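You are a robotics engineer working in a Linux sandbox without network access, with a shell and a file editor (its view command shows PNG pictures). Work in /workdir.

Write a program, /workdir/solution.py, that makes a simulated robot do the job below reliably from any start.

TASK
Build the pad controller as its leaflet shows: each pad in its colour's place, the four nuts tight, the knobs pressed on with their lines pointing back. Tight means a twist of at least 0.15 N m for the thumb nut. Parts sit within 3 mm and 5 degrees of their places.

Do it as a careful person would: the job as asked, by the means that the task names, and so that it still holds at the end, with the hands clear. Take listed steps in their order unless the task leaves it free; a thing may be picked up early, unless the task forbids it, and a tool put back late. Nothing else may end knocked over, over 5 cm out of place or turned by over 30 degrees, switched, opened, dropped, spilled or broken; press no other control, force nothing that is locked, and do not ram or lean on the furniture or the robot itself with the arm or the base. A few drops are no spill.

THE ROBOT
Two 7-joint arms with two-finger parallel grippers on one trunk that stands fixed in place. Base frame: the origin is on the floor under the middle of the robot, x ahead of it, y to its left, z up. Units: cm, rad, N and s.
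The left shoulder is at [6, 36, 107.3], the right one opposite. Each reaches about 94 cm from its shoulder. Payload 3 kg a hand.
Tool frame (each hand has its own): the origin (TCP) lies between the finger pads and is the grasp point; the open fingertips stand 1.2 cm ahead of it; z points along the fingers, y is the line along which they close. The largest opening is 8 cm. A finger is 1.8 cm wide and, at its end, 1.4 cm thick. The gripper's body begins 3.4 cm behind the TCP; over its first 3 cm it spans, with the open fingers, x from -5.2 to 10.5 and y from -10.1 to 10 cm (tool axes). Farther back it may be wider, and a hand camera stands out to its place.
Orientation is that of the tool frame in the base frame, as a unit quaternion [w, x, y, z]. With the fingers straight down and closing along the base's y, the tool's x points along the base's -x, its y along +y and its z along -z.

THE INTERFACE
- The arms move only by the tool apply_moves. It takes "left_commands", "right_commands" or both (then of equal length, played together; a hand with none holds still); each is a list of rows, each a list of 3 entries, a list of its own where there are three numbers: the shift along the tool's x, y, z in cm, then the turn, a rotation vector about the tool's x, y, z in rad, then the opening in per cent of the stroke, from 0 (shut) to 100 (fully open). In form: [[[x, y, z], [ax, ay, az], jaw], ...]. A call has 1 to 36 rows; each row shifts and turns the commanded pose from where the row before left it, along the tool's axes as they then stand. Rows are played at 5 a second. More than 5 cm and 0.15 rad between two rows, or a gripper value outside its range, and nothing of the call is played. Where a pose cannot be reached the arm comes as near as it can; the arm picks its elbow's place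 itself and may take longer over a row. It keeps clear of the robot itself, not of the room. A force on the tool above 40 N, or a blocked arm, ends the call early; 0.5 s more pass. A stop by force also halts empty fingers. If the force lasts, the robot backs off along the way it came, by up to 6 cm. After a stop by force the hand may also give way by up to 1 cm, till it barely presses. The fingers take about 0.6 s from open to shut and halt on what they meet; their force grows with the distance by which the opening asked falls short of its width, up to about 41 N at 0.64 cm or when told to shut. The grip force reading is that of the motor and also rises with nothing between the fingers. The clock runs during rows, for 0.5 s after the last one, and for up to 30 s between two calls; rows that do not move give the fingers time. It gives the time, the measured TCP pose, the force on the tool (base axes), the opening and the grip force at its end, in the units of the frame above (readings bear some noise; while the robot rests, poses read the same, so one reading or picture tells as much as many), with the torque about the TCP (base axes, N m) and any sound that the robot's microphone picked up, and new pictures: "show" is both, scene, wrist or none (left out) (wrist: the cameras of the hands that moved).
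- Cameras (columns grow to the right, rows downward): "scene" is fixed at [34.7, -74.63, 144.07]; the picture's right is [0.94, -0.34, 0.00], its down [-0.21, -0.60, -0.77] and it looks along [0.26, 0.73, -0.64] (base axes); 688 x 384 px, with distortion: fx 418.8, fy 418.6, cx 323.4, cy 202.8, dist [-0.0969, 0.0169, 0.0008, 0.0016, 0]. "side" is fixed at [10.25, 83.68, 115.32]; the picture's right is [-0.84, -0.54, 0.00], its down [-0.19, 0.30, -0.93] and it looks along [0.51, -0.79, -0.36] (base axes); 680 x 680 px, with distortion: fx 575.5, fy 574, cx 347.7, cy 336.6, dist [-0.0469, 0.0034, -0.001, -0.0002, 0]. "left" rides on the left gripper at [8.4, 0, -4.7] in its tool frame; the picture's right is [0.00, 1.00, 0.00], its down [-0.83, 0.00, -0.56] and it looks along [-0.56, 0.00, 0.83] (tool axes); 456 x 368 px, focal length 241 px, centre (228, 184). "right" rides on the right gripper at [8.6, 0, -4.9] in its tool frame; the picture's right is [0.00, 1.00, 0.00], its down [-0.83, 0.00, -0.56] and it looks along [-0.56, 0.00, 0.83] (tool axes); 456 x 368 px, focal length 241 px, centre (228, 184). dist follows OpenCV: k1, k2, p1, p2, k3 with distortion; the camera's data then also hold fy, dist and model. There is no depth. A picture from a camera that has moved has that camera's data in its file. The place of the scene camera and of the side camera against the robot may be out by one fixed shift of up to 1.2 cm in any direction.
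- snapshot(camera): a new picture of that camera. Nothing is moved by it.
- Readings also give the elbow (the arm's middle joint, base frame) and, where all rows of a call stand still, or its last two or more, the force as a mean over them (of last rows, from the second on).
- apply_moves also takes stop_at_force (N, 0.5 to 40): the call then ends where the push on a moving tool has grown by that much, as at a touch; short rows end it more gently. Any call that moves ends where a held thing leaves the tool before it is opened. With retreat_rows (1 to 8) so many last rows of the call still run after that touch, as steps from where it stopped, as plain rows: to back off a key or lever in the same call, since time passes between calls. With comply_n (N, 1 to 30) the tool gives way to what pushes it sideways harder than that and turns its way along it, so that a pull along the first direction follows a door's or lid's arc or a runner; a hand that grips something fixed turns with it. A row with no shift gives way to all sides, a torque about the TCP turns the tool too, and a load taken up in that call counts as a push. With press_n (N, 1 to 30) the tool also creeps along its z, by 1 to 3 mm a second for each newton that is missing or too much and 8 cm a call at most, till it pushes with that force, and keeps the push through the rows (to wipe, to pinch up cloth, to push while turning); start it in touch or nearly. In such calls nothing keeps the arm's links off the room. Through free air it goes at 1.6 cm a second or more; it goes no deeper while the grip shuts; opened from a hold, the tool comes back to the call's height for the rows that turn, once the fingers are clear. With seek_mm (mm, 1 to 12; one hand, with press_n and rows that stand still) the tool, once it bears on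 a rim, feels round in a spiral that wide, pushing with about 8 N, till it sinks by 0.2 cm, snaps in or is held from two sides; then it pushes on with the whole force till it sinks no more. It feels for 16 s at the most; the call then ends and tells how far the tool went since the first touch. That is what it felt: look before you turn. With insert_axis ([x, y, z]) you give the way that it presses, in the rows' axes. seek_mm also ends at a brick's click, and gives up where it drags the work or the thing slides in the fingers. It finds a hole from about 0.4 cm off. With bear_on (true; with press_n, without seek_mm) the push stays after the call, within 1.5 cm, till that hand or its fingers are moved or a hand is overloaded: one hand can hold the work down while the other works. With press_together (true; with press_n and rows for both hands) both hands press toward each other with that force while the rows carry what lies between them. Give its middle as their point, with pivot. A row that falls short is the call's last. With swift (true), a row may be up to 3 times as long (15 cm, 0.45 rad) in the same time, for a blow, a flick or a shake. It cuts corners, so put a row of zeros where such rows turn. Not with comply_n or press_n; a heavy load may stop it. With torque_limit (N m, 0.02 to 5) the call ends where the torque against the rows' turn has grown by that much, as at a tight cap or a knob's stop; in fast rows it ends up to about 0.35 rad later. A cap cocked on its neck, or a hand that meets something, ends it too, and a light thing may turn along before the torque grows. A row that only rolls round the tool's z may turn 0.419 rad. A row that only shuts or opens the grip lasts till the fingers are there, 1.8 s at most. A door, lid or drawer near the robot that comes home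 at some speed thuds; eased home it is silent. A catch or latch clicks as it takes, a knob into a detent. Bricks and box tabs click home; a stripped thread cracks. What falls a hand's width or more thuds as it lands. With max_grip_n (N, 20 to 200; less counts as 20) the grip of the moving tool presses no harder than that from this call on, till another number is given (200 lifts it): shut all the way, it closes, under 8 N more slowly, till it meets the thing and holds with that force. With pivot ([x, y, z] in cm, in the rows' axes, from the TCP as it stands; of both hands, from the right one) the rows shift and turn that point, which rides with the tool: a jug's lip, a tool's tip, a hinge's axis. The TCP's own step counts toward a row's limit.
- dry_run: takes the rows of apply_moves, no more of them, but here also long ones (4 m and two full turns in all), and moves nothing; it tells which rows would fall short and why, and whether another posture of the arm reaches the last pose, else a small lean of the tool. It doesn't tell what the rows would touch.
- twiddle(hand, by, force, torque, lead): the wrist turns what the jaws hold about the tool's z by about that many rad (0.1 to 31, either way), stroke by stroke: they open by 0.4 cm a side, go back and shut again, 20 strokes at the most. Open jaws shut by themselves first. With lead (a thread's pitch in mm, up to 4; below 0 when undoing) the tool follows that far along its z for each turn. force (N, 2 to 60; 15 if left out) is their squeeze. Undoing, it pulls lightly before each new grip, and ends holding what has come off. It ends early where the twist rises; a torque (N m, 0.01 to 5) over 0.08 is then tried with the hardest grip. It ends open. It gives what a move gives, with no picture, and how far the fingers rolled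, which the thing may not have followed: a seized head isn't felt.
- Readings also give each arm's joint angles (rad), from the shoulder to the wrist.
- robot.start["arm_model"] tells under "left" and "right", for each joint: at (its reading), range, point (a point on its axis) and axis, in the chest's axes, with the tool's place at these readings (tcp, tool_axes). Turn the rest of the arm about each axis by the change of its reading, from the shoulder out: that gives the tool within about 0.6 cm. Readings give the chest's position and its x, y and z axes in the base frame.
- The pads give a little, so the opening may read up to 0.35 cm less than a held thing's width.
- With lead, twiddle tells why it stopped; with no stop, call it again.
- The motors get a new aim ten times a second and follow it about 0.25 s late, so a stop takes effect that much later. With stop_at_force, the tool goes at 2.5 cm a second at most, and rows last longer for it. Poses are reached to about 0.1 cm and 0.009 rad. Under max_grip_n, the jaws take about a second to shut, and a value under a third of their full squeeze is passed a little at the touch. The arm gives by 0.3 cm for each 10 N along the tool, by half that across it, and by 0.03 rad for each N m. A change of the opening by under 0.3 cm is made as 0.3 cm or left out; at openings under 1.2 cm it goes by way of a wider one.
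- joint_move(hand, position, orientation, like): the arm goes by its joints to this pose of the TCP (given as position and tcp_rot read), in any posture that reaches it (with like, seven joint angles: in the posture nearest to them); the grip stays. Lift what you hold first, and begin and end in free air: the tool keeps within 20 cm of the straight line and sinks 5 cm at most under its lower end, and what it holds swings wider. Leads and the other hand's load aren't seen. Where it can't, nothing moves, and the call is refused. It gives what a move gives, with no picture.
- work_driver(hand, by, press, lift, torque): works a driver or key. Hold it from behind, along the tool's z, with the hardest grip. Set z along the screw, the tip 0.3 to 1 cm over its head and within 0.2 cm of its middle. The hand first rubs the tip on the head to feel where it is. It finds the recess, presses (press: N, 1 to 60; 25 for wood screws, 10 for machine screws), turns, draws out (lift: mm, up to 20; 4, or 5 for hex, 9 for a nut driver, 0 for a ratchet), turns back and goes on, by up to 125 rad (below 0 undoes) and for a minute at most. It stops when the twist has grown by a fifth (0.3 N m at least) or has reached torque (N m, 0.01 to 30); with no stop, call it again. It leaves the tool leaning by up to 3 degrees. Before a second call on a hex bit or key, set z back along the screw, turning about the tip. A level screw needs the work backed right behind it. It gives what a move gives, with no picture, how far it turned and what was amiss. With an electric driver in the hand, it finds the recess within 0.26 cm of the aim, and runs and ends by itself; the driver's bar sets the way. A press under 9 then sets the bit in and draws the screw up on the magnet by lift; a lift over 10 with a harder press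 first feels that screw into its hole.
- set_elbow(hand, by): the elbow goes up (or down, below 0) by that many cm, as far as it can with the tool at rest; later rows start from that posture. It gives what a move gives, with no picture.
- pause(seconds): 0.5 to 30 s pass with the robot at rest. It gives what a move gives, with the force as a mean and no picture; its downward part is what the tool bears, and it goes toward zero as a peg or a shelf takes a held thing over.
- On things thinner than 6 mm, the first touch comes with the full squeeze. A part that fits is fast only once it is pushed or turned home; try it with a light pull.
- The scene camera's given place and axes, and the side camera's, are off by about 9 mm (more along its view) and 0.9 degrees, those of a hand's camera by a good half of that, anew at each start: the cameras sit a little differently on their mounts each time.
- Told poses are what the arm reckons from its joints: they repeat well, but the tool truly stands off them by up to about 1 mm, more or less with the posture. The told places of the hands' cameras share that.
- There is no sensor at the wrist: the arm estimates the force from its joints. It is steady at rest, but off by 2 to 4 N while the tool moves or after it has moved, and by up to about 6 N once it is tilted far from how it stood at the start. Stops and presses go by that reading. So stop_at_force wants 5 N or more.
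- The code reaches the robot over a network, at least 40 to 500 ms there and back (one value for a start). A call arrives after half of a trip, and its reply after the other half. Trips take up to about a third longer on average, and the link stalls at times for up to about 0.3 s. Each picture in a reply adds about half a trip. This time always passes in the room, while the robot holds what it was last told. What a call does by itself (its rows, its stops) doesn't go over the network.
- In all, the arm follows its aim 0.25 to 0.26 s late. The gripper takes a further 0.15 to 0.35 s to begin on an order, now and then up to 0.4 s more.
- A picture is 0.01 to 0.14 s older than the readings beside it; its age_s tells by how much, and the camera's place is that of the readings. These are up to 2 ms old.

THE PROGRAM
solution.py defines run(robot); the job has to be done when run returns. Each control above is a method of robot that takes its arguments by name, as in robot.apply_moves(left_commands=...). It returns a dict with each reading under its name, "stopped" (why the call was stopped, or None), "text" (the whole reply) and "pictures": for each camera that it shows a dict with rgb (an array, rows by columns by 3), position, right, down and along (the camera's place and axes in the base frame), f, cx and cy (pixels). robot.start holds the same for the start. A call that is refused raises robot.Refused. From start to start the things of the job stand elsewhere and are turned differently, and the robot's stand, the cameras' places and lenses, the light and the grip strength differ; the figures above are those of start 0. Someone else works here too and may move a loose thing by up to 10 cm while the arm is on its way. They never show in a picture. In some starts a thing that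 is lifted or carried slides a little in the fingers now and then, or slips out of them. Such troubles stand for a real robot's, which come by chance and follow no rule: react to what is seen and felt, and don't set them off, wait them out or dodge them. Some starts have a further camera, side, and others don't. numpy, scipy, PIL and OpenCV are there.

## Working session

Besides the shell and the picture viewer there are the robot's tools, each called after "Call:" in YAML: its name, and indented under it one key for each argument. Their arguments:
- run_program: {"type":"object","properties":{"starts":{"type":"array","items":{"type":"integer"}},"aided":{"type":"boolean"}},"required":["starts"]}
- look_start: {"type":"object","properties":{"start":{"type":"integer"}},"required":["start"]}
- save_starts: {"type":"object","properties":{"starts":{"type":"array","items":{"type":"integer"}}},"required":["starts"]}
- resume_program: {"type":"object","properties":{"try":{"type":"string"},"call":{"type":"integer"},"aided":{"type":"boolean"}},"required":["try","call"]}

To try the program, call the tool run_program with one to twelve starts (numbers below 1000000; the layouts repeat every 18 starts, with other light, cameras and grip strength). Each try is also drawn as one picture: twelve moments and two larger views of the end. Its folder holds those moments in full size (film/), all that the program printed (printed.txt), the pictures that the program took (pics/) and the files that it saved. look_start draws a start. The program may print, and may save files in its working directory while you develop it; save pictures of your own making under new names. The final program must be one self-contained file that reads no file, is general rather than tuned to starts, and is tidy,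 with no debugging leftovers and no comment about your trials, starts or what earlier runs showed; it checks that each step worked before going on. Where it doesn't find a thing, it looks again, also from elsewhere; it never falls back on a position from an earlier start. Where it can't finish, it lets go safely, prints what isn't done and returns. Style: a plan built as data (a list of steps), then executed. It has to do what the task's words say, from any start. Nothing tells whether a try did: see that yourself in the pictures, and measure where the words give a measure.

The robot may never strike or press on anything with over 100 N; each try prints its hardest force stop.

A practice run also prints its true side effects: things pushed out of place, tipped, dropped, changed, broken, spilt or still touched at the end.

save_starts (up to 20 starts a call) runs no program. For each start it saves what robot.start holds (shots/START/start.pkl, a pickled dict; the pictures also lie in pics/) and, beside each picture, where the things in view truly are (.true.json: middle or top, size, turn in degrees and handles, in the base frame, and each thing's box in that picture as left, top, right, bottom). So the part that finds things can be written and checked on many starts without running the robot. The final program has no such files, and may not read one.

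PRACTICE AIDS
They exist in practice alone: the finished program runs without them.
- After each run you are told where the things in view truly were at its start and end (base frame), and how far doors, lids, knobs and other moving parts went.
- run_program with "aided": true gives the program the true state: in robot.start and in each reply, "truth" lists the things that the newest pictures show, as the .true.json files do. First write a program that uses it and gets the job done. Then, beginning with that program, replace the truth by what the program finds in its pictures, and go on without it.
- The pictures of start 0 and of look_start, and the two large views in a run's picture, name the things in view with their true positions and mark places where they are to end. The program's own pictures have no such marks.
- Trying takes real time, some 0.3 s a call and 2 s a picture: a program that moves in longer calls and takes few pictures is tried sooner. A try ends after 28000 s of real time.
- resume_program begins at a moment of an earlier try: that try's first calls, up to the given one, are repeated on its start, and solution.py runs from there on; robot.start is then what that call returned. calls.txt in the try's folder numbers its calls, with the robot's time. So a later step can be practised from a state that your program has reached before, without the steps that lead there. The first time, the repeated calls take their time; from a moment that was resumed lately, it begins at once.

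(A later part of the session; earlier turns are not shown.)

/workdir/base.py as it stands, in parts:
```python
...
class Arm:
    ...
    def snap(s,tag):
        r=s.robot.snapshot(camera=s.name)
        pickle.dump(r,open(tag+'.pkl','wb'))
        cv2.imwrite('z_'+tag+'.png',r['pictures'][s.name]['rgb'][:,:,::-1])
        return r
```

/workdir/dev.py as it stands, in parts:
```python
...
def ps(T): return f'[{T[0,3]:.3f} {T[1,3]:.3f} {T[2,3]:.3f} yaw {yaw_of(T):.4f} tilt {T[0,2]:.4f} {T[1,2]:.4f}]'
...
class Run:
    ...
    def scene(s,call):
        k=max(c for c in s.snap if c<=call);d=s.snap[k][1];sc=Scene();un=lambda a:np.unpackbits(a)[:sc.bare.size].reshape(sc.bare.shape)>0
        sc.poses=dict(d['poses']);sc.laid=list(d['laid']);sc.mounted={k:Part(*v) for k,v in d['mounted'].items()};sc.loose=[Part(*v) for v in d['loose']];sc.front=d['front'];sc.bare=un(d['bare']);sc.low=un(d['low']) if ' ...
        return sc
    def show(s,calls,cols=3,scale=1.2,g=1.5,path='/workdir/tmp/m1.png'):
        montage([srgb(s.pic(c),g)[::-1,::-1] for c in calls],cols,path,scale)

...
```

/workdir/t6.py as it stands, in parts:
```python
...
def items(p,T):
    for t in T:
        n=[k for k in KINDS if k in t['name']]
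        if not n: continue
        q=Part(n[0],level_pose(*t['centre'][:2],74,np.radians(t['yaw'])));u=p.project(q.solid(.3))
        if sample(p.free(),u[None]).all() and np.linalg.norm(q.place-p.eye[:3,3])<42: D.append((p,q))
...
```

Call:
resume_program:
  try: "030_start3"
  call: 298
  aided: true

```text
start 3: the program ran to its end; ended at 624 s after 2 calls; force stops 0; side effects: none; picture: runs/031_start3/film.png
truly, at the start (base frame, cm): pad circuit board middle [61.2, 21.0, 77.3], turned -2.0 degrees; face plate middle [64.1, -26.6, 76.1], turned -180.0 degrees; yellow drum pad middle [50.9, -7.9, 74.7], turned -106.0 degrees; purple drum pad middle [50.6, 9.3, 74.7], turned -130.0 degrees; purple drum pad middle [39.8, -16.3, 74.7], turned -81.0 degrees; blue drum pad middle [46.2, 3.0, 74.7], turned 166.0 degrees; red drum pad middle [39.8, 25.1, 74.7], turned 119.0 degrees; yellow drum pad middle [42.8, 31.6, 74.7], turned 12.0 degrees; red drum pad middle [46.5, -14.4, 74.7], turned 119.0 degrees; blue drum pad middle [43.8, 9.4, 74.7], turned 163.0 degrees; thumb nut middle [43.0, -24.8, 74.7], turned -95.0 degrees; thumb nut middle [76.7, -42.9, 74.7], turned 12.0 degrees; thumb nut middle [45.2, -20.2, 74.7], turned 147.0 degrees; thumb nut middle [56.2, -48.2, 74.7], turned 17.0 degrees; black knob middle [43.4, 37.9, 74.9], turned -45.0 degrees; black knob middle [56.5, 36.2, 74.9], turned -151.0 degrees
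truly, at the end (base frame, cm): pad circuit board middle [60.6, -2.0, 76.9], turned -89.0 degrees; face plate middle [60.6, -1.9, 76.6], turned -89.0 degrees; yellow drum pad middle [46.3, -3.7, 74.7], turned -105.0 degrees; purple drum pad middle [43.8, 16.2, 74.7], turned -136.0 degrees; purple drum pad middle [39.8, -16.3, 74.7], turned -81.0 degrees; blue drum pad middle [46.2, 3.0, 74.7], turned 166.0 degrees; red drum pad middle [39.8, 25.1, 74.7], turned 119.0 degrees; yellow drum pad middle [42.8, 31.6, 74.7], turned 12.0 degrees; red drum pad middle [46.5, -14.4, 74.7], turned 119.0 degrees; blue drum pad middle [43.8, 9.4, 74.7], turned 163.0 degrees; thumb nut middle [43.0, -24.8, 74.7], turned -95.0 degrees; thumb nut middle [76.7, -42.9, 74.7], turned 12.0 degrees; thumb nut middle [65.4, 9.2, 77.5], turned 91.0 degrees; thumb nut middle [54.4, -40.8, 74.7], turned 110.0 degrees; black knob middle [43.4, 37.9, 74.9], turned -45.0 degrees; black knob middle [56.5, 36.2, 74.9], turned -151.0 degrees
time_s: 618.5
left_position: [35.01, 53.03, 105.24]
left_tcp_rot: [0.001, -0.002, 1.0, 0.001]
left_wrist_force: [0.6, 1.4, 0.0]
left_torque: [-0.2, 0.1, 0.01]
left_width: 7.99
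left_gripper_force: 0.2
left_joint angles: [0.178, -0.822, -0.654, 2.709, -0.504, 1.185, -0.098]
left_elbow: [-11.52, 44.3, 133.59]
right_position: [53.16, -41.1, 89.96]
right_tcp_rot: [0.138, -0.128, 0.982, 0.011]
right_wrist_force: [1.2, 1.8, 0.0]
right_torque: [-0.39, 0.17, -0.02]
right_width: 7.99
right_gripper_force: 0.2
right_joint angles: [-2.815, -0.389, 2.498, 2.108, -2.447, -0.567, 2.065]
right_elbow: [24.71, -34.93, 134.0]
right hand out of reach, approached as far as the arm can: row 5 (row 5: joint 6, 7 at its end (1 is at the shoulder); short by 0.8 cm and 0.122 rad)
right joints allow a turn about the tool's z of: [0.0, -5.76]
chest position: [-0.0, -0.0, 107.29]
chest axes: [[1.0, 0.0, 0.0], [0.0, 1.0, 0.0], [0.0, 0.0, 1.0]]
None
right hand would fall short: row 1 (row 1: joint 6, 7 at its end (1 is at the shoulder); short by 2.1 cm and 0.017 rad; another posture of the arm reaches the last pose)
time_s: 623.8
left_position: [35.01, 53.01, 105.24]
left_tcp_rot: [0.001, -0.002, 1.0, 0.001]
left_wrist_force: [0.7, 0.0, 0.7]
left_torque: [-0.01, 0.05, 0.12]
left_width: 7.99
left_gripper_force: 0.0
left_joint angles: [0.178, -0.822, -0.654, 2.709, -0.504, 1.185, -0.098]
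left_elbow: [-11.5, 44.2, 133.62]
right_position: [34.94, -53.01, 105.0]
right_tcp_rot: [0.002, 0.002, 1.0, -0.001]
right_wrist_force: [0.7, 0.3, -1.5]
right_torque: [-0.14, 0.04, -0.01]
right_width: 7.99
right_gripper_force: 0.0
right_joint angles: [-0.236, -0.682, -0.283, 2.738, -0.202, 1.072, -0.358]
right_elbow: [-8.02, -35.01, 136.8]
chest position: [-0.0, -0.0, 107.29]
chest axes: [[1.0, 0.0, 0.0], [0.0, 1.0, 0.0], [0.0, 0.0, 1.0]]
```

```bash
cd /workdir && awk '$1>=570 && $1<=632' runs/030_start0/log.txt | cut -c1-230
```

```text
 570     mv l travel [87.7  35.31 89.92] e [-0.03 -0.01 -0.08] [-0.001 -0.001 -0.002] F [ 0.6 -2.1 -1. ] w 7.99 g 0.0
 571   pic left look<examine [87.700 35.320 89.921 y-3.076 t0.566 0.035]
 571   part examine knob [92.132 35.608 74.000 y3.029 t0.000 0.000] d [-0.001  0.     0.   ] 0.001 share 0.83 35 true [72.9 13.3 77.7] -91.0 tilt 0 [76.8, 78.6]
 571 > pick left knob[92.132 35.608 74.000 y3.028 t0.000 0.000]?0 0.5
 572     mv l travel [89.31 35.95 78.52] e [-0.01  0.02 -0.03] [-0.002  0.001  0.003] F [-1.  -1.5 -1.5] w 3.55 g 0.0
 573   pic left pick<g [89.320 35.950 78.551 y3.032 t0.678 -0.076]
 573   part pick knob [92.055 35.619 74.000 y3.095 t0.000 0.000] d [-0.077  0.01   0.   ] 0.066 share 0.74 29 true [72.9 13.3 77.7] -91.0 tilt 0 [76.8, 78.6]
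 574     mv l pick [90.12 35.67 77.58] e [ 0.   -0.07 -0.02] [-0.002  0.    -0.003] F [-0.9 -2.8 -1.1] w 3.55 g 0.0
 575     mv l pick [91.58 35.69 75.98] e [-0.03  0.02 -0.01] [-0.     0.001  0.004] F [-2.  -1.1 -1.7] w 3.55 g 0.1
 576     mv l set_jaw [91.61 35.72 76.  ] e [-0.    0.05  0.01] [-0.     0.001  0.004] F [-1.1 -0.5 -1.6] w 1.84 g 41.2
 577     mv l pick [91.61 35.69 76.93] e [-0.    0.02 -0.06] [-0.     0.001  0.004] F [-0.1 -2.4 -1.4] w 1.84 g 40.7
 577 > set_aside left left
 578   STOP apply_moves stopped in row 24 (left hand): the held thing left the tool; the commanded pose is now the measured one None
 578     mv l travel [80.64 37.39 82.63] e [12.73 -1.8   5.03] [ 0.993 -1.488 -2.216] F [-1.  -1.5 -1.6] w 0.0 g 28.7
 578 !! the knob has slipped out of the fingers
 578 == recover
 578 > retrieve left knob [81.385 36.762 81.949]
 579     mv l travel [79.4  32.82 93.14] e [ 0.03 -0.03  0.04] [ 0.001 -0.004 -0.002] F [-2.1 -0.5 -1.4] w 7.96 g 0.0
 580   pic left look<retrieve [79.400 32.840 93.141 y-2.046 t0.262 0.502]
 580 > examine left knob[80.637 36.452 74.000 y1.348 t0.000 0.000]?1
 581     mv l travel [78.56 32.58 90.  ] e [-0.07  0.04  0.  ] [ 0.002  0.002 -0.001] F [-2.4 -0.4 -0.4] w 7.96 g 0.0
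 582   pic left look<examine [78.580 32.560 89.961 y-2.045 t0.258 0.503]
 583     mv l travel [81.37 36.88 84.85] e [-0.02 -0.05 -0.03] [-0.002 -0.     0.002] F [-2.3  0.7 -0.3] w 7.96 g 0.0
 584   pic left look<examine [81.370 36.870 84.851 y-2.776 t0.001 -0.002]
 585     mv l travel [78.91 37.5  84.88] e [ 0.03  0.04 -0.  ] [-0.003 -0.001 -0.002] F [-1.1  0.3 -0.8] w 7.96 g 0.1
 586   pic left look<examine [78.910 37.500 84.871 y-0.782 t0.002 -0.000]
 587     mv l travel [79.47 35.02 84.91] e [0.02 0.06 0.03] [-0.    -0.003  0.002] F [-2.3 -0.9 -0.9] w 7.96 g 0.0
 588   pic left look<examine [79.480 35.020 84.921 y1.222 t0.002 -0.001]
 588   anyway knob [80.175 35.618 74.971 y-1.449 t-0.123 0.990] tilt 1.50 share 0.59 114 true [72.9 13.3 77.7] -91.0 tilt 0 [76.8, 78.6]
 588 > measure left
 589     mv l travel [66.36  9.2  91.3 ] e [ 0.08 -0.1  -0.01] [0.    0.007 0.002] F [-2.5  0.5  0.4] w 7.96 g 0.1
 590   pic left look<measure [66.380 9.210 91.311 y-0.679 t-0.122 0.094]
 591     mv l travel [65.83  7.88 91.33] e [ 0.04 -0.01  0.02] [ 0.003 -0.004 -0.001] F [-2.1 -0.8 -1.4] w 7.96 g 0.1
 592   pic left look<measure [65.830 7.880 91.331 y0.017 t-0.145 0.000]
 593     mv l travel [66.32  6.49 91.32] e [-0.01 -0.01  0.01] [-0.004  0.002  0.004] F [-1.9  0.2 -0.9] w 7.96 g 0.1
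 594   pic left look<measure [66.320 6.500 91.321 y0.722 t-0.115 -0.104]
 594   fit measure 404 [67.959 7.942 76.700 y-1.554 t0.000 0.000] d [-0.009  0.014  0.   ] -0.000 share 0.98 536
 594 == press on knob 3 1333.7
 594 > examine left knob[80.175 35.618 74.971 y-1.449 t-0.123 0.990]?1
 595     mv l travel [80.4  40.92 90.15] e [0.05 0.02 0.02] [ 0.007 -0.003 -0.005] F [-0.7 -0.3  1. ] w 7.96 g 0.0
 596   pic left look<examine [80.410 40.880 90.171 y1.500 t-0.037 -0.558]
 598     mv l travel [81.59 37.08 84.85] e [ 0.1  -0.02 -0.03] [-0.002 -0.    -0.   ] F [-2.6 -0.1 -0.1] w 7.96 g 0.1
 599   pic left look<examine [81.590 37.070 84.861 y-2.776 t0.001 -0.002]
 600     mv l travel [79.05 37.58 84.9 ] e [ 0.07 -0.05  0.02] [-0.002  0.001  0.   ] F [-1.8  0.  -0.6] w 7.96 g 0.0
 601   pic left look<examine [79.040 37.580 84.901 y-0.777 t0.001 -0.002]
 602     mv l travel [79.57 35.1  84.94] e [ 0.02 -0.03  0.06] [-0.001  0.002  0.003] F [-1.7 -2.3 -1.8] w 7.96 g 0.0
 603   pic left look<examine [79.570 35.110 84.951 y1.225 t-0.001 -0.001]
 603   anyway knob [80.168 35.629 74.970 y-1.464 t-0.111 0.991] tilt 1.50 share 0.68 131 true [72.9 13.3 77.7] -91.0 tilt 0 [76.8, 78.6]
 603 > pick left knob[80.168 35.629 74.970 y-1.464 t-0.111 0.991]?1 0.5
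 604     mv l travel [79.83 38.82 78.45] e [ 0.01 -0.03 -0.1 ] [-0.001 -0.    -0.002] F [-0.7 -0.3  0.5] w 3.62 g 0.2
 605   pic left pick<g [79.830 38.800 78.481 y1.675 t0.060 -0.563]
 605   part pick knob [80.132 35.701 74.970 y-1.473 t-0.102 0.992] d [-0.036  0.072  0.   ] -0.009 share 0.58 26 true [72.9 13.3 77.7] -91.0 tilt 0 [76.8, 78.6]
 606     mv l pick [79.87 38.13 77.49] e [ 0.   -0.06  0.01] [-0.002  0.    -0.005] F [-1.  -0.8  0.3] w 3.62 g 0.0
 607   STOP apply_moves stopped in row 4 (left hand): the force on the tool changed by as much as was asked; the commanded pose now lies on the row's line, as far along as the tool got None
 607     mv l pick [79.94 38.09 77.44] e [-0.06  1.13  1.78] [-0.002  0.001 -0.002] F [-2.1 -0.1  0.2] w 3.62 g 0.1
 608     mv l set_jaw [79.94 38.12 77.44] e [-0.    0.03 -0.  ] [ 0.001 -0.001  0.   ] F [-2.4 -0.3  0. ] w 3.62 g 0.1
 609     mv l release [79.82 38.53 78.02] e [-0.07 -0.01 -0.08] [ 0.    -0.001 -0.003] F [-0.4 -0.7  0.5] w 3.62 g 0.0
 610     mv l release [79.61 40.34 80.74] e [-0.1 -0.   0. ] [ 0.    -0.001 -0.003] F [-0.7  0.5  0.6] w 3.62 g 0.1
 610 !! the fingers met something beside the knob
 610 == recover
 610 > measure left
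 611     mv l travel [66.45  9.29 91.23] e [ 0.18 -0.03 -0.08] [0.    0.001 0.004] F [-0.7  0.6 -0.8] w 7.96 g 0.1
 612   pic left look<measure [66.460 9.300 91.231 y-0.678 t-0.117 0.094]
 613     mv l travel [65.83  7.87 91.25] e [ 0.05 -0.03 -0.06] [-0.003  0.004  0.003] F [-2.  -1.  -0.4] w 7.96 g 0.0
 614   pic left look<measure [65.840 7.870 91.271 y0.021 t-0.152 -0.005]
 615     mv l travel [66.28  6.56 91.33] e [-0.04  0.05  0.02] [ 0.003 -0.001  0.002] F [-1.8  0.7 -1.4] w 7.96 g 0.1
 616   pic left look<measure [66.280 6.560 91.341 y0.719 t-0.110 -0.095]
 616   fit measure 404 [67.967 7.951 76.700 y-1.553 t0.000 0.000] d [0.008 0.009 0.   ] 0.000 share 0.98 537
 616 == press on knob 3 1390.0
 616 > examine left knob[80.132 35.701 74.970 y-1.473 t-0.102 0.992]?1
 617     mv l travel [80.37 41.   90.21] e [0.03 0.02 0.08] [ 0.001 -0.002 -0.002] F [-0.4 -1.3  0.7] w 7.96 g 0.0
 618   pic left look<examine [80.370 40.990 90.191 y1.501 t-0.036 -0.562]
 620     mv l travel [81.48 37.05 84.82] e [ 0.    0.   -0.06] [-0.004 -0.001  0.001] F [-2.1 -0.3  0.8] w 7.96 g 0.1
 621   pic left look<examine [81.500 37.040 84.871 y-2.776 t0.003 -0.004]
 622     mv l travel [79.02 37.62 84.95] e [0.05 0.04 0.07] [0.002 0.004 0.001] F [-1.5  0.4  0.3] w 7.96 g 0.0
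 623   pic left look<examine [79.010 37.610 84.941 y-0.777 t-0.003 0.001]
 624     mv l travel [79.57 35.01 84.91] e [ 0.04 -0.07  0.03] [ 0.004 -0.002  0.001] F [-2.  -1.1 -0.7] w 7.96 g 0.1
 625   pic left look<examine [79.560 35.010 84.911 y1.223 t0.003 0.004]
 625   anyway knob [80.174 35.635 75.004 y-1.459 t-0.114 0.993] tilt 1.54 share 0.70 134 true [72.9 13.3 77.7] -91.0 tilt 0 [76.8, 78.6]
 625 > pick left knob[80.174 35.635 75.004 y-1.459 t-0.114 0.993]?1 0.5
 626     mv l travel [79.82 38.8  78.5 ] e [ 0.01 -0.06 -0.08] [-0.001 -0.005 -0.002] F [-1.3 -0.6 -0.5] w 3.53 g 0.0
 627   pic left pick<g [79.820 38.780 78.541 y1.681 t0.067 -0.562]
 627   part pick knob [80.174 35.695 75.004 y-1.444 t-0.129 0.991] d [-0.001  0.061  0.   ] 0.015 share 0.78 35 true [72.9 13.3 77.7] -91.0 tilt 0 [76.8, 78.6]
 628     mv l pick [79.83 38.24 77.54] e [-0.05  0.05  0.03] [-0.001 -0.005 -0.002] F [-1.9 -0.6  0.7] w 3.53 g 0.0
 629   STOP apply_moves stopped in row 4 (left hand): the force on the tool changed by as much as was asked; the commanded pose now lies on the row's line, as far along as the tool got None
 629     mv l pick [79.93 38.02 77.42] e [-0.09  1.07  1.72] [0.002 0.003 0.003] F [-0.7  0.1  0.4] w 3.53 g 0.1
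 630     mv l set_jaw [79.93 38.03 77.42] e [-0.    0.01 -0.  ] [-0. -0. -0.] F [-0.8 -0.5  0.4] w 3.55 g 0.1
 631     mv l release [79.84 38.53 77.95] e [-0.04  0.06 -0.13] [-0. -0. -0.] F [-0.6 -0.9  0.7] w 3.53 g 0.0
 632     mv l release [79.63 40.36 80.68] e [-0.05  0.1  -0.05] [-0. -0. -0.] F [-1.6  0.1 -0.5] w 3.53 g 0.1
 632 !! the fingers met something beside the knob
 632 == recover
 632 > measure left
```

```bash
cd /workdir && for s in 13 1 0; do echo start $s; awk '/== press on knob/{p=1} p' runs/030_start$s/log.txt | grep "== press\|mv . lower\|inhand\|inspect knob\|wiggle\|KT\|ease_off\|set_aside\|fit_on\|bring_over" | cut -c1-170 | head -90; done | grep -v "fit bring" | head -120
```

```text
start 13
 381 == press on knob 1 1010.2
 390 > bring_over left (-5.2, 4.9) 2.8 [0]
 392   pic left bring_over<g [63.460 3.200 81.191 y-0.000 t0.002 0.001]
 392   inhand knob  [-0.009  0.     1.676] d [-0.     0.    -0.016] [ 0.    -0.    -0.013]
 392 > fit_on left [63.356 3.068 76.824 y-1.569 t0.000 0.000] 1.6 0.4
 398     mv l lower [63.37  3.09 79.75] e [ 0.02  0.02 -0.02] [ 0.001 -0.001 -0.003] F [-0.3 -1.2  0.4] w 1.85 g 26.5
 399     mv l lower [63.35  3.07 79.39] e [ 0.01  0.01 -0.03] [ 0.001 -0.001 -0.003] F [ 0.1 -1.8 -0.1] w 1.85 g 27.0
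 400     mv l lower [63.32  3.06 79.09] e [-0.02 -0.    0.02] [ 0.001 -0.001 -0.003] F [ 0.2 -2.   0.7] w 1.85 g 27.3
 401     mv l lower [63.32  3.05 78.74] e [-0.03 -0.01  0.02] [ 0.001 -0.001 -0.003] F [-1.4 -1.7  1. ] w 1.85 g 26.7
 402     mv l lower [63.34  3.04 78.63] e [-0.02 -0.03  0.23] [ 0.001 -0.001 -0.003] F [-2.9 -0.7  5.4] w 1.85 g 27.2
 403     mv l lower [63.35  3.04 78.62] e [-0.01 -0.04  0.47] [ 0.001 -0.003 -0.003] F [-4.8  0.1  9.4] w 1.85 g 27.1
 404     mv l lower [63.36  3.04 78.61] e [ 0.   -0.05  0.71] [ 0.001 -0.003 -0.003] F [-7.   1.3 15.7] w 1.85 g 26.6
 405     mv l lower [63.39  3.08 78.51] e [ 0.04 -0.02  0.86] [-0.001 -0.003 -0.003] F [-8.4  2.6 17.9] w 1.85 g 26.8
 406     mv l lower [63.4   3.08 78.51] e [ 0.06 -0.02  1.11] [-0.001 -0.007 -0.003] F [-7.9  1.7 23.1] w 1.85 g 27.1
 407     mv l lower [63.4   3.08 78.5 ] e [ 0.09 -0.01  1.35] [-0.001 -0.007 -0.001] F [-9.6  2.6 27.2] w 1.85 g 26.9
 408     mv l ease_off [63.34  3.1  78.5 ] e [ 0.03  0.01 -0.  ] [-0.001 -0.005 -0.001] F [-0.1 -1.7  1. ] w 1.85 g 26.7
 415   inspect knob 0.109 [63.368 3.078 76.809 y-1.580 t0.000 0.000] askew -0.6 true [63.4  3.1 77.7] -90.0 tilt 0 [76.8, 78.6]
 415 == press on knob 2 1081.4
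 423 > set_aside left left
 425     mv l lower [64.24 33.28 77.05] e [-0.01  0.02  0.06] [0.002 0.001 0.002] F [-1.6 -0.9  1.5] w 1.93 g 27.6
 426     mv l lower [64.18 33.18 76.65] e [-0.07 -0.07  0.01] [0.003 0.002 0.001] F [-1.2 -1.6  1. ] w 1.93 g 27.3
 427     mv l lower [64.34 33.27 76.29] e [ 0.06 -0.01  0.  ] [0.003 0.002 0.002] F [-1.4 -1.4  1.4] w 1.93 g 27.0
 428     mv l lower [64.21 33.3  75.98] e [-0.03  0.03  0.04] [0.003 0.002 0.002] F [-0.7 -0.8  1. ] w 1.93 g 26.7
 429     mv l lower [64.28 33.19 75.73] e [ 0.02 -0.06  0.09] [ 0.    -0.001  0.001] F [ 0.1 -0.5  3.2] w 1.93 g 27.1
 440 > bring_over left (0.0, 4.9) 2.8 [0]
 442   pic left bring_over<g [63.360 -2.110 81.411 y0.002 t-0.001 -0.003]
 442   inhand knob  [ 0.015 -0.     1.686] d [ 0.    -0.    -0.025] [ 0.    -0.    -0.025]
 442 > fit_on left [63.383 -2.169 76.872 y-1.571 t0.000 0.000] 1.6 0.4
 448     mv l lower [63.41 -2.22 79.84] e [ 0.01 -0.04 -0.02] [-0.002 -0.     0.   ] F [-0.5 -2.   0.8] w 1.85 g 26.9
 449     mv l lower [63.43 -2.17 79.61] e [ 0.04 -0.01  0.1 ] [-0. -0.  0.] F [-2.2 -0.6  3.7] w 1.85 g 26.7
 450     mv l lower [63.39 -2.14 79.14] e [ 0.01  0.02 -0.02] [-0.002 -0.     0.   ] F [-2.  -1.9 -0.1] w 1.85 g 26.8
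 451     mv l lower [63.41 -2.16 78.79] e [ 0.03  0.01 -0.02] [-0.002 -0.     0.   ] F [-2.2 -2.   0.4] w 1.85 g 27.1
 452     mv l lower [63.42 -2.14 78.67] e [0.04 0.04 0.21] [-0. -0.  0.] F [-3.1 -0.9  4.7] w 1.85 g 26.6
 453     mv l lower [63.43 -2.14 78.66] e [0.06 0.05 0.45] [-0. -0.  0.] F [-5.6  0.9 10.4] w 1.85 g 27.1
 454     mv l lower [63.43 -2.14 78.66] e [0.07 0.06 0.7 ] [-0.    -0.004  0.002] F [-4.2  2.1 13.3] w 1.85 g 26.9
 455     mv l lower [63.41 -2.14 78.56] e [0.06 0.07 0.85] [-0.    -0.004  0.002] F [-6.9  4.4 18.2] w 1.85 g 27.0
 456     mv l lower [63.42 -2.14 78.55] e [0.08 0.08 1.09] [-0.    -0.004  0.002] F [-10.6   6.   22.6] w 1.85 g 26.8
 457     mv l lower [63.43 -2.14 78.55] e [0.1  0.1  1.34] [-0.002 -0.006  0.002] F [-10.3   6.4  27.3] w 1.85 g 27.1
 458     mv l ease_off [63.38 -2.14 78.55] e [ 0.05  0.1  -0.  ] [-0.    -0.002  0.002] F [-2.2  0.4  1.5] w 1.85 g 27.1
 465   inspect knob 0.163 [63.361 -2.129 76.863 y-1.586 t0.000 0.000] askew -0.9 true [63.4  3.1 77.7] -90.0 tilt 0 [76.8, 78.6]
 473 KT 1 0 [0.01, -0.16, 0.24] [-1.8 -0.9  0.1] [-0.012 -0.016 -0.     0.003  0.006 -0.003] true [63.4  3.1 77.7] -91.0 tilt 0 [76.8, 78.6]
 474 KT 1 1 [0.0, -0.11, 0.46] [-1.3 -1.2  0.5] [-0.022 -0.016 -0.     0.004  0.006 -0.006] true [63.4  3.1 77.7] -91.0 tilt 0 [76.8, 78.6]
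 475 KT 1 2 [-0.16, 0.02, 0.3] [-0.3 -0.7  0.5] [-0.032 -0.016 -0.     0.004  0.006 -0.008] true [63.4  3.1 77.7] -91.0 tilt 0 [76.8, 78.6]
 476 KT 1 3 [-0.02, -0.09, 0.49] [-1.9 -0.3  1.2] [ 0.008 -0.036 -0.     0.002  0.006 -0.003] true [63.4  3.1 77.7] -91.0 tilt 0 [76.8, 78.6]
 483   inspect knob 0.135 [63.403 -2.135 76.835 y-1.590 t0.000 0.000] askew -1.1 true [63.4  3.1 77.7] -91.0 tilt 0 [76.8, 78.6]
 483 == press on knob 3 1212.9
 491 > bring_over left (5.2, 4.9) 2.8 [0]
 493   pic left bring_over<g [63.340 -7.340 81.171 y-0.001 t0.002 -0.002]
 493   inhand knob  [ 0.012 -0.     1.703] d [-0.    -0.    -0.008] [-0.    -0.    -0.005]
 493 > fit_on left [63.375 -7.389 76.894 y-1.570 t0.000 0.000] 1.6 0.4
 495     mv l lower [63.41 -7.43 79.8 ] e [ 0.02 -0.04 -0.02] [ 0.    -0.001  0.001] F [-1.8 -1.9  0.6] w 1.85 g 26.7
 496     mv l lower [63.41 -7.36 79.47] e [0.03 0.01 0.  ] [ 0.    -0.001  0.003] F [-0.8 -0.7  0. ] w 1.85 g 26.9
 497     mv l lower [63.42 -7.36 79.14] e [0.05 0.03 0.02] [ 0.    -0.001  0.001] F [-1.  -0.8  0.3] w 1.85 g 27.0
 498     mv l lower [63.45 -7.4  78.79] e [ 0.1  -0.    0.02] [ 0.    -0.001  0.003] F [-0.5  1.1  0.6] w 1.85 g 27.4
 499     mv l lower [63.43 -7.36 78.67] e [0.1  0.03 0.17] [ 0.    -0.001  0.003] F [-2.1  1.9  2.7] w 1.85 g 27.1
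 500     mv l lower [63.43 -7.36 78.65] e [0.12 0.04 0.4 ] [-0.002 -0.003  0.003] F [-1.4  2.4  7.6] w 1.85 g 27.0
 501     mv l lower [63.43 -7.36 78.65] e [0.14 0.06 0.65] [-0.002 -0.005  0.003] F [-3.   3.4 11.2] w 1.85 g 27.1
 502     mv l lower [63.45 -7.36 78.64] e [0.17 0.07 0.89] [-0.002 -0.005  0.003] F [-4.9  5.1 16.5] w 1.85 g 26.7
 503     mv l lower [63.46 -7.37 78.64] e [0.21 0.07 1.14] [-0.002 -0.005  0.003] F [-7.   6.9 20.5] w 1.85 g 27.3
 504     mv l lower [63.46 -7.37 78.63] e [0.24 0.08 1.38] [-0.002 -0.007  0.005] F [-5.5  8.1 23.5] w 1.85 g 27.0
 505     mv l ease_off [63.46 -7.37 78.63] e [-0. -0. -0.] [-0. -0. -0.] F [-5.3  8.2 23.6] w 1.85 g 26.9
 512   inspect knob 0.278 [63.417 -7.387 76.978 y-1.551 t0.000 0.000] askew 1.1 true [63.4 -7.3 77.8] -89.0 tilt 0 [76.9, 78.7]
 516 KT 2 0 [-0.12, 0.07, 0.23] [-0.7 -0.8  0.8] [ 0.003 -0.001  0.03  -0.001 -0.001 -0.   ] true [63.4 -7.4 78.1] -89.0 tilt 1 [77.1, 79.0]
 517 KT 2 1 [-0.05, -0.02, 0.07] [-0.3 -0.8  0.3] [ 0.003 -0.001  0.03  -0.001 -0.001 -0.   ] true [63.4 -7.4 78.2] -89.0 tilt 1 [77.3, 79.2]
 518 KT 2 2 [0.05, 0.06, 0.08] [-0.7 -1.8  0.9] [ 0.023  0.009  0.03  -0.001 -0.001 -0.   ] true [63.4 -7.4 78.4] -89.0 tilt 1 [77.5, 79.4]
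 519 KT 2 3 [0.01, 0.03, 0.05] [-0.5 -2.2  0.8] [ 0.003 -0.001  0.05  -0.001 -0.001 -0.   ] true [63.4 -7.4 78.6] -89.0 tilt 1 [77.7, 79.5]
 526   inspect knob 0.276 [63.451 -7.391 76.976 y-1.599 t0.000 0.000] askew -1.6 true [63.4 -7.3 77.8] -92.0 tilt 0 [76.9, 78.7]
start 1
 368 == press on knob 1 819.1
 377 > bring_over left (-5.2, 4.9) 2.8 [0]
 378 > set_aside left left
 380     mv l lower [52.99 16.44 76.93] e [-0.01 -0.05  0.03] [-0.001 -0.001 -0.   ] F [-0.6 -0.1 -0.4] w 1.85 g 27.0
 381     mv l lower [52.99 16.45 76.54] e [-0.01 -0.06 -0.01] [-0.001 -0.001 -0.   ] F [-0.3 -0.5  0.4] w 1.85 g 26.8
 382     mv l lower [53.04 16.5  76.21] e [ 0.04 -0.03  0.01] [-0.001 -0.001 -0.   ] F [ 0.1 -0.2 -0.1] w 1.85 g 27.1
 383     mv l lower [53.03 16.49 75.84] e [ 0.04 -0.04 -0.01] [-0.001 -0.001 -0.   ] F [-0.8  0.2 -0.3] w 1.85 g 27.5
 384     mv l lower [53.04 16.5  75.82] e [ 0.06 -0.04  0.22] [ 0.001 -0.001  0.   ] F [-1.1  1.1  4.1] w 1.85 g 27.0
 394 == press on knob 1 877.0
 402 > bring_over right (-5.2, 4.9) 2.8 [0]
 404   pic right bring_over<g [71.390 -1.610 81.259 y0.007 t-0.003 -0.003]
 404   inhand knob  [ 0.07  -0.     1.715] d [ 0.    -0.    -0.004] [ 0.   -0.    0.03]
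 404 > fit_on right [71.341 -1.560 76.801 y-1.564 t0.000 0.000] 1.6 0.4
 410     mv r lower [71.4  -1.55 79.76] e [-0.01  0.01 -0.01] [-0.    -0.     0.009] F [ 0.7 -1.   3.6] w 1.87 g 27.0
 411     mv r lower [71.41 -1.59 79.41] e [-0.01 -0.03 -0.01] [-0.    -0.     0.009] F [-0.1 -1.3  3.4] w 1.87 g 27.1
 412     mv r lower [71.42 -1.58 79.05] e [ 0.   -0.03 -0.02] [-0.    -0.     0.009] F [ 1.4 -0.6  3.1] w 1.87 g 27.1
 413     mv r lower [71.46 -1.56 78.73] e [ 0.04 -0.02  0.01] [-0.    -0.     0.009] F [ 2.3 -1.1  3.4] w 1.87 g 27.5
 414     mv r lower [71.43 -1.56 78.67] e [ 0.03 -0.02  0.25] [-0.    -0.002  0.009] F [ 1.1 -1.4  7.3] w 1.87 g 26.6
 415     mv r lower [71.44 -1.56 78.66] e [ 0.05 -0.02  0.49] [ 0.002 -0.004  0.009] F [-0.6 -0.6 12. ] w 1.87 g 26.9
 416     mv r lower [71.44 -1.56 78.65] e [ 0.06 -0.02  0.73] [ 0.002 -0.004  0.009] F [-0.9 -2.4 15.4] w 1.87 g 26.8
 417     mv r lower [71.44 -1.56 78.65] e [ 0.07 -0.02  0.98] [ 0.    -0.006  0.009] F [-2.6 -3.4 19.2] w 1.87 g 26.6
 418     mv r lower [71.42 -1.57 78.54] e [ 0.07 -0.03  1.12] [ 0.    -0.006  0.007] F [-5.8 -5.6 23.7] w 1.87 g 27.1
 419     mv r lower [71.42 -1.57 78.54] e [ 0.07 -0.04  1.37] [ 0.    -0.006  0.007] F [-7.  -6.1 27.2] w 1.87 g 27.0
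 420     mv r ease_off [71.36 -1.55 78.54] e [ 0.01 -0.02 -0.  ] [-0.    -0.004  0.009] F [ 1.2 -1.9  4.8] w 1.87 g 26.9
 427   inspect knob 0.039 [71.339 -1.582 76.739 y-1.528 t0.000 0.000] askew 2.1 true [48.6 27.8 74.9] -33.0 tilt 0 [74.0, 75.8]
 427 == press on knob 2 926.7
 436 > set_aside left right
 438     mv l lower [50.99 22.98 76.87] e [-0.02 -0.03 -0.02] [-0.002 -0.002 -0.001] F [-0.8  0.   1.1] w 1.87 g 27.1
 439     mv l lower [51.   22.99 76.53] e [-0.01 -0.03 -0.01] [-0.002 -0.002 -0.001] F [-0.6  0.  -0.1] w 1.87 g 26.7
 440     mv l lower [51.01 22.99 76.15] e [-0.   -0.03 -0.04] [-0.002 -0.002 -0.003] F [ 0.   0.1 -1. ] w 1.87 g 27.2
 441     mv l lower [50.97 22.97 75.84] e [-0.04 -0.05 -0.  ] [-0.002 -0.002 -0.003] F [-0.8 -0.8 -0.8] w 1.87 g 26.5
 442     mv l lower [51.   23.   75.64] e [-0.02 -0.04  0.12] [-0.002 -0.002 -0.001] F [-1.7  0.2  2.4] w 1.87 g 26.9
 454 > bring_over right (0.0, 4.9) 2.8 [0]
 456   pic right bring_over<g [71.390 -6.730 81.349 y0.010 t-0.003 -0.005]
 456   inhand knob  [-0.018  0.     1.836] d [-0.     0.     0.087] [-0.     0.     0.028]
 456 > fit_on right [71.365 -6.719 76.795 y-1.563 t0.000 0.000] 1.6 0.4
 462     mv r lower [71.38 -6.71 79.86] e [ 0.04  0.02 -0.01] [0.002 0.001 0.   ] F [ 1.4 -0.3  1.9] w 1.86 g 27.2
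 463     mv r lower [71.35 -6.7  79.51] e [ 0.02  0.03 -0.01] [0.002 0.001 0.   ] F [ 1.2 -2.7  2.2] w 1.86 g 27.0
 464     mv r lower [71.35 -6.7  79.13] e [ 0.02  0.04 -0.04] [0.002 0.001 0.   ] F [ 1.6 -1.8  1.8] w 1.86 g 26.9
 465     mv r lower [71.34 -6.7  78.8 ] e [ 0.02  0.04 -0.02] [0.002 0.001 0.   ] F [ 1.4 -1.2  2.4] w 1.86 g 26.8
 466     mv r lower [71.37 -6.69 78.77] e [0.04 0.06 0.24] [ 0.002 -0.001 -0.002] F [ 0.4 -2.7  8.2] w 1.86 g 27.0
 467     mv r lower [71.37 -6.69 78.76] e [0.05 0.07 0.48] [ 0.002 -0.001 -0.002] F [-2.3 -3.6 12.8] w 1.86 g 27.4
 468     mv r lower [71.37 -6.69 78.75] e [0.06 0.09 0.72] [ 0.004 -0.003  0.   ] F [-1.3 -2.7 16. ] w 1.86 g 26.3
 469     mv r lower [71.37 -6.69 78.75] e [0.07 0.1  0.97] [ 0.004 -0.005  0.   ] F [-3.8 -3.7 21.8] w 1.86 g 26.6
 470     mv r lower [71.35 -6.71 78.65] e [0.06 0.09 1.12] [ 0.002 -0.005  0.   ] F [-5.5 -5.3 24.6] w 1.86 g 26.4
 471     mv r lower [71.36 -6.71 78.64] e [0.07 0.09 1.36] [ 0.004 -0.007  0.   ] F [-7.1 -5.4 29.9] w 1.86 g 26.5
 472     mv r ease_off [71.3  -6.76 78.64] e [ 0.01  0.04 -0.  ] [ 0.002 -0.003  0.   ] F [ 2.2 -1.   4.3] w 1.86 g 27.2
 479   inspect knob 0.031 [71.435 -6.788 76.731 y-1.528 t0.000 0.000] askew 2.0 true [71.4 -6.8 77.7] -88.0 tilt 0 [76.8, 78.6]
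 487 KT 1 0 [0.07, 0.17, 0.29] [ 0.6 -0.5 -0.3] [-0.012  0.013  0.01   0.005  0.005 -0.008] true [71.4 -6.8 77.7] -89.0 tilt 0 [76.8, 78.6]
 488 KT 1 1 [-0.01, 0.11, 0.25] [ 0.4 -0.1  1. ] [-0.022  0.023  0.01   0.003  0.005 -0.01 ] true [71.4 -6.8 77.7] -89.0 tilt 0 [76.8, 78.6]
 489 KT 1 2 [-0.11, 0.21, 0.27] [0.6 1.  2.4] [-0.032  0.023  0.01   0.003  0.003 -0.01 ] true [71.4 -6.8 77.7] -89.0 tilt 0 [76.8, 78.6]
```

```bash
cd /workdir && python - <<'E'
from dev import *
r=Run('030_start0');r.show([580,596,599,601,603,605],3,1.0)
sc=r.scene(594);print({k:ps(v) for k,v in sc.poses.items()}, {k:ps(v) for k,v in r.snap[594][1]['trestles'].items()})
E
grep KT runs/030_start[01]/log.txt | cut -c1-220; ls runs/030_start0/film; cat runs/030_start0/calls.txt | sed -n '604,608p'
```

```text
{'base': '[68.001 7.946 75.600 yaw -1.5566 tilt 0.0000 0.0000]', 'board': '[67.979 7.989 75.760 yaw -1.5567 tilt 0.0000 0.0000]', 'plate': '[67.959 7.942 76.700 yaw -1.5536 tilt 0.0000 0.0000]'} {'board': '[68.893 32.759 76.160 yaw 0.1283 tilt 0.0000 0.0000]', 'plate': '[66.986 -17.602 76.200 yaw 3.0745 tilt 0.0000 0.0000]'}
runs/030_start0/log.txt: 559 KT 1 0 [-0.09, 0.0, 0.11] [-1.8 -0.9 -0.6] [ 0.022  0.03  -0.     0.002 -0.002 -0.013] true [72.9  8.1 77.7] -91.0 tilt 0 [76.8, 78.6]
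runs/030_start0/log.txt: 560 KT 1 1 [0.05, -0.13, 0.21] [-1.6 -1.3 -0.4] [ 0.002  0.03  -0.     0.    -0.002 -0.011] true [72.9  8.1 77.7] -91.0 tilt 0 [76.8, 78.6]
runs/030_start0/log.txt: 561 KT 1 2 [0.02, -0.07, 0.21] [-1.7  0.1 -0.3] [ 0.012  0.03  -0.    -0.002 -0.004 -0.011] true [72.9  8.1 77.7] -91.0 tilt 0 [76.8, 78.6]
runs/030_start0/log.txt: 562 KT 1 3 [0.1, -0.11, 0.2] [-2.3 -1.   0.3] [ 0.022  0.03  -0.    -0.003  0.006 -0.004] true [72.9  8.1 77.7] -91.0 tilt 0 [76.8, 78.6]
runs/030_start1/log.txt: 487 KT 1 0 [0.07, 0.17, 0.29] [ 0.6 -0.5 -0.3] [-0.012  0.013  0.01   0.005  0.005 -0.008] true [71.4 -6.8 77.7] -89.0 tilt 0 [76.8, 78.6]
runs/030_start1/log.txt: 488 KT 1 1 [-0.01, 0.11, 0.25] [ 0.4 -0.1  1. ] [-0.022  0.023  0.01   0.003  0.005 -0.01 ] true [71.4 -6.8 77.7] -89.0 tilt 0 [76.8, 78.6]
runs/030_start1/log.txt: 489 KT 1 2 [-0.11, 0.21, 0.27] [0.6 1.  2.4] [-0.032  0.023  0.01   0.003  0.003 -0.01 ] true [71.4 -6.8 77.7] -89.0 tilt 0 [76.8, 78.6]
runs/030_start1/log.txt: 490 KT 1 3 [0.09, 0.19, 0.15] [ 0.2 -1.6  2.1] [-0.032  0.033  0.     0.001  0.003 -0.003] true [71.4 -6.8 77.7] -89.0 tilt 0 [76.8, 78.6]
runs/030_start1/log.txt: 557 KT 2 0 [-0.03, 0.21, -0.02] [ 2.3 -0.4 -0.7] [-0.012  0.012  0.078  0.002  0.     0.001] true [ 71.4 -11.9  77.8] -89.0 tilt 0 [76.9, 78.7]
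runs/030_start1/log.txt: 558 KT 2 1 [-0.02, 0.19, -0.02] [ 2.   0.1 -5.5] [-0.012  0.012  0.248  0.002  0.     0.001] true [ 71.4 -11.9  77.9] -89.0 tilt 0 [77.0, 78.8]
runs/030_start1/log.txt: 559 KT 2 2 [-0.05, 0.17, 0.03] [ 1.8  0.7 -6. ] [ 0.008 -0.028  0.298 -0.     0.002 -0.001] true [ 71.4 -11.9  78. ] -89.0 tilt 1 [77.1, 78.9]
runs/030_start1/log.txt: 560 KT 2 3 [-0.05, 0.1, -0.02] [ 1.1  1.6 -7.7] [ 0.008 -0.018  0.268 -0.     0.002 -0.001] true [ 71.4 -11.9  78.3] -89.0 tilt 1 [77.3, 79.2]
00_0s.png
01_59s.png
02_107s.png
03_171s.png
04_270s.png
05_419s.png
06_579s.png
07_759s.png
08_940s.png
09_1159s.png
10_1427s.png
11_1715s.png
604 1366.6 s apply_moves
605 1367.7 s apply_moves
606 1369.1 s apply_moves
607 1370.7 s apply_moves
608 1371.7 s apply_moves
```

View /workdir/tmp/m1.png

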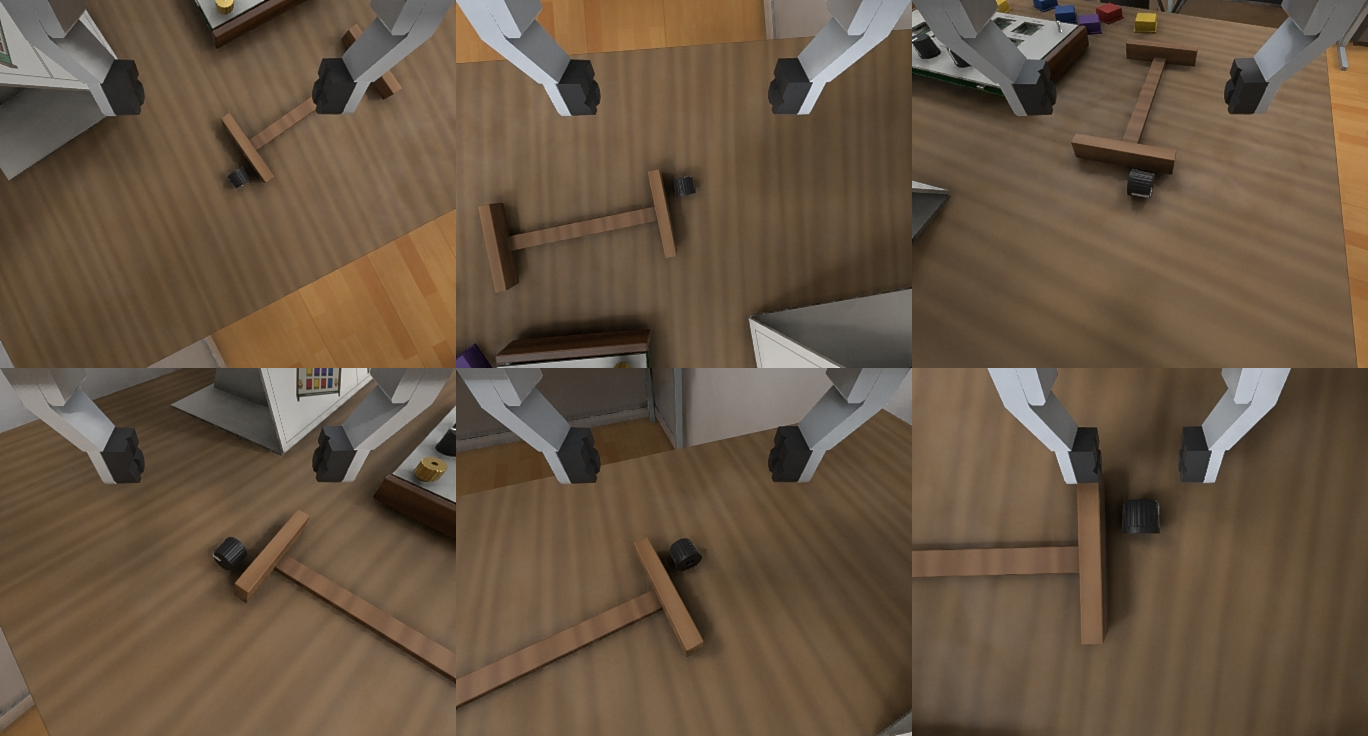

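```bash
cd /workdir && awk '$1>=632' runs/030_start0/log.txt | grep "part pick\|anyway\|!!" | cut -c1-150; grep -h -B1 "isn't as it was seen" runs/02[78]*/log.txt runs/030*/log.txt | grep "part pick" | cut -c1-200; grep -h "part pick" runs/027*/log.txt runs/030*/log.txt | awk '{for(i=1;i<=NF;i++) if($i=="share") print $4, $(i+1)}' | sort | awk '{a[$1]=a[$1]" "$2} END{for(k in a) print k, a[k]}'
```

```text
 632 !! the fingers met something beside the knob
 647   anyway knob [80.157 35.634 75.048 y-1.466 t-0.105 0.994] tilt 1.56 share 0.70 134 true [72.9 13.3 77.7] -91.0 tilt 0 [76.8, 78.6]
 649   part pick knob [80.166 35.739 75.048 y-1.464 t-0.107 0.994] d [0.009 0.106 0.   ] 0.002 share 0.53 24 true [72.9 13.3 77.7] -91.0 tilt 0 [76.8,
 654 !! the fingers met something beside the knob
 669   anyway knob [80.186 35.628 74.976 y-1.448 t-0.127 0.989] tilt 1.50 share 0.68 130 true [72.9 13.3 77.7] -91.0 tilt 0 [76.8, 78.6]
 671   part pick knob [80.145 35.765 74.976 y1.203 t-0.110 0.991] d [-0.041  0.137  0.   ] 2.650 share 0.49 21 true [72.9 13.3 77.7] -91.0 tilt 0 [76.
 676 !! the fingers met something beside the knob
 691   anyway knob [80.178 35.638 74.993 y-1.463 t-0.113 0.991] tilt 1.50 share 0.70 135 true [72.9 13.3 77.7] -91.0 tilt 0 [76.8, 78.6]
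 693   part pick knob [80.125 35.741 74.993 y-1.488 t-0.088 0.994] d [-0.053  0.103  0.   ] -0.025 share 0.51 23 true [72.9 13.3 77.7] -91.0 tilt 0 [7
 698 !! the fingers met something beside the knob
 714   anyway knob [80.204 35.631 75.004 y-1.450 t-0.127 0.989] tilt 1.49 share 0.70 135 true [72.9 13.3 77.7] -91.0 tilt 0 [76.8, 78.6]
 716   part pick knob [80.306 35.646 75.004 y0.426 t-0.231 0.970] d [0.102 0.015 0.   ] 1.876 share 0.44 20 true [72.9 13.3 77.7] -91.0 tilt 0 [76.8, 
 716 !! the knob isn't as it was seen
 732   anyway knob [80.187 35.621 74.982 y-1.449 t-0.131 0.989] tilt 1.49 share 0.69 132 true [72.9 13.3 77.7] -91.0 tilt 0 [76.8, 78.6]
 734   part pick knob [80.230 35.622 74.982 y-0.519 t-0.232 0.970] d [0.042 0.001 0.   ] 0.929 share 0.42 18 true [72.9 13.3 77.7] -91.0 tilt 0 [76.8,
 734 !! the knob isn't as it was seen
  77   part pick blue [62.488 -0.657 74.000 y0.329 t0.000 0.000] d [0. 0. 0.] 0.000 share 0.00 0 true [56.5  1.8 74.7] 17.0 tilt 0 [74.0, 75.5]
  59   part pick purple [50.613 9.342 74.000 y0.876 t0.000 0.000] d [0. 0. 0.] 0.000 share 0.00 0 true [54.1  5.  74.7] -126.0 tilt 0 [74.0, 75.5]
  78   part pick purple [57.657 12.047 74.000 y0.573 t0.000 0.000] d [0. 0. 0.] 0.000 share 0.00 0 true [63.8 19.1 74.7] 30.0 tilt 0 [74.0, 75.5]
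 716   part pick knob [80.306 35.646 75.004 y0.426 t-0.231 0.970] d [0.102 0.015 0.   ] 1.876 share 0.44 20 true [72.9 13.3 77.7] -91.0 tilt 0 [76.8, 78.6]
 734   part pick knob [80.230 35.622 74.982 y-0.519 t-0.232 0.970] d [0.042 0.001 0.   ] 0.929 share 0.42 18 true [72.9 13.3 77.7] -91.0 tilt 0 [76.8, 78.6]
 210   part pick nut [81.085 -19.919 74.000 y0.681 t0.000 0.000] d [ 0.209 -0.389  0.   ] -0.010 share 0.10 6 true [ 72.2 -20.3  74.7] 168.0 tilt 0 [74.0, 75.5]
  41   part pick yellow [50.848 -7.886 74.000 y1.293 t0.000 0.000] d [0. 0. 0.] 0.000 share 0.00 0 true [52.4 -0.5 74.7] -104.0 tilt 0 [74.0, 75.5]
purple  0.00 0.51 0.61 0.61 0.63 0.67 0.67 0.68 0.69 0.69 0.70 0.70 0.71 0.72 0.74 0.77 0.77 0.80 0.81 0.81 0.81 0.82 0.83
nut  0.10 0.75 0.77 0.79 0.79 0.79 0.81 0.81 0.82 0.82 0.82 0.82 0.82 0.85 0.85 0.87 0.87 0.87 0.87 0.89 0.89 0.90 0.90 0.90 0.90 0.90 0.90 0.90 0.92 0.92 0.92 0.92 0.92 0.92 0.92 0.92 0.92 0.92 0.92 0.93 0.93 0.95 0.95 0.95 0.95 0.97 0.98
red  0.70 0.77 0.78 0.78 0.81 0.81 0.82 0.83 0.83 0.84 0.86 0.86 0.86 0.87 0.87 0.87 0.87 0.88 0.90 0.93 0.96 0.96 0.96 0.96 0.97 0.99 0.99
yellow  0.00 0.61 0.65 0.70 0.72 0.72 0.72 0.73 0.75 0.75 0.75 0.76 0.78 0.79 0.81 0.81 0.84 0.84 0.84 0.86 0.87 0.87 0.89 0.90 0.90 0.90 0.91 0.93 0.96 0.97
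knob  0.42 0.44 0.49 0.51 0.53 0.58 0.74 0.78 0.86 0.91 0.91 0.95 0.95 0.95 0.95 0.96 0.96 0.96 0.98 0.98
blue  0.00 0.55 0.58 0.58 0.61 0.61 0.65 0.65 0.65 0.67 0.68 0.68 0.69 0.70 0.71 0.73 0.74 0.74 0.74 0.75 0.77 0.77 0.78 0.81 0.81 0.81 0.81 0.85 0.87 0.90 0.91 0.96
```

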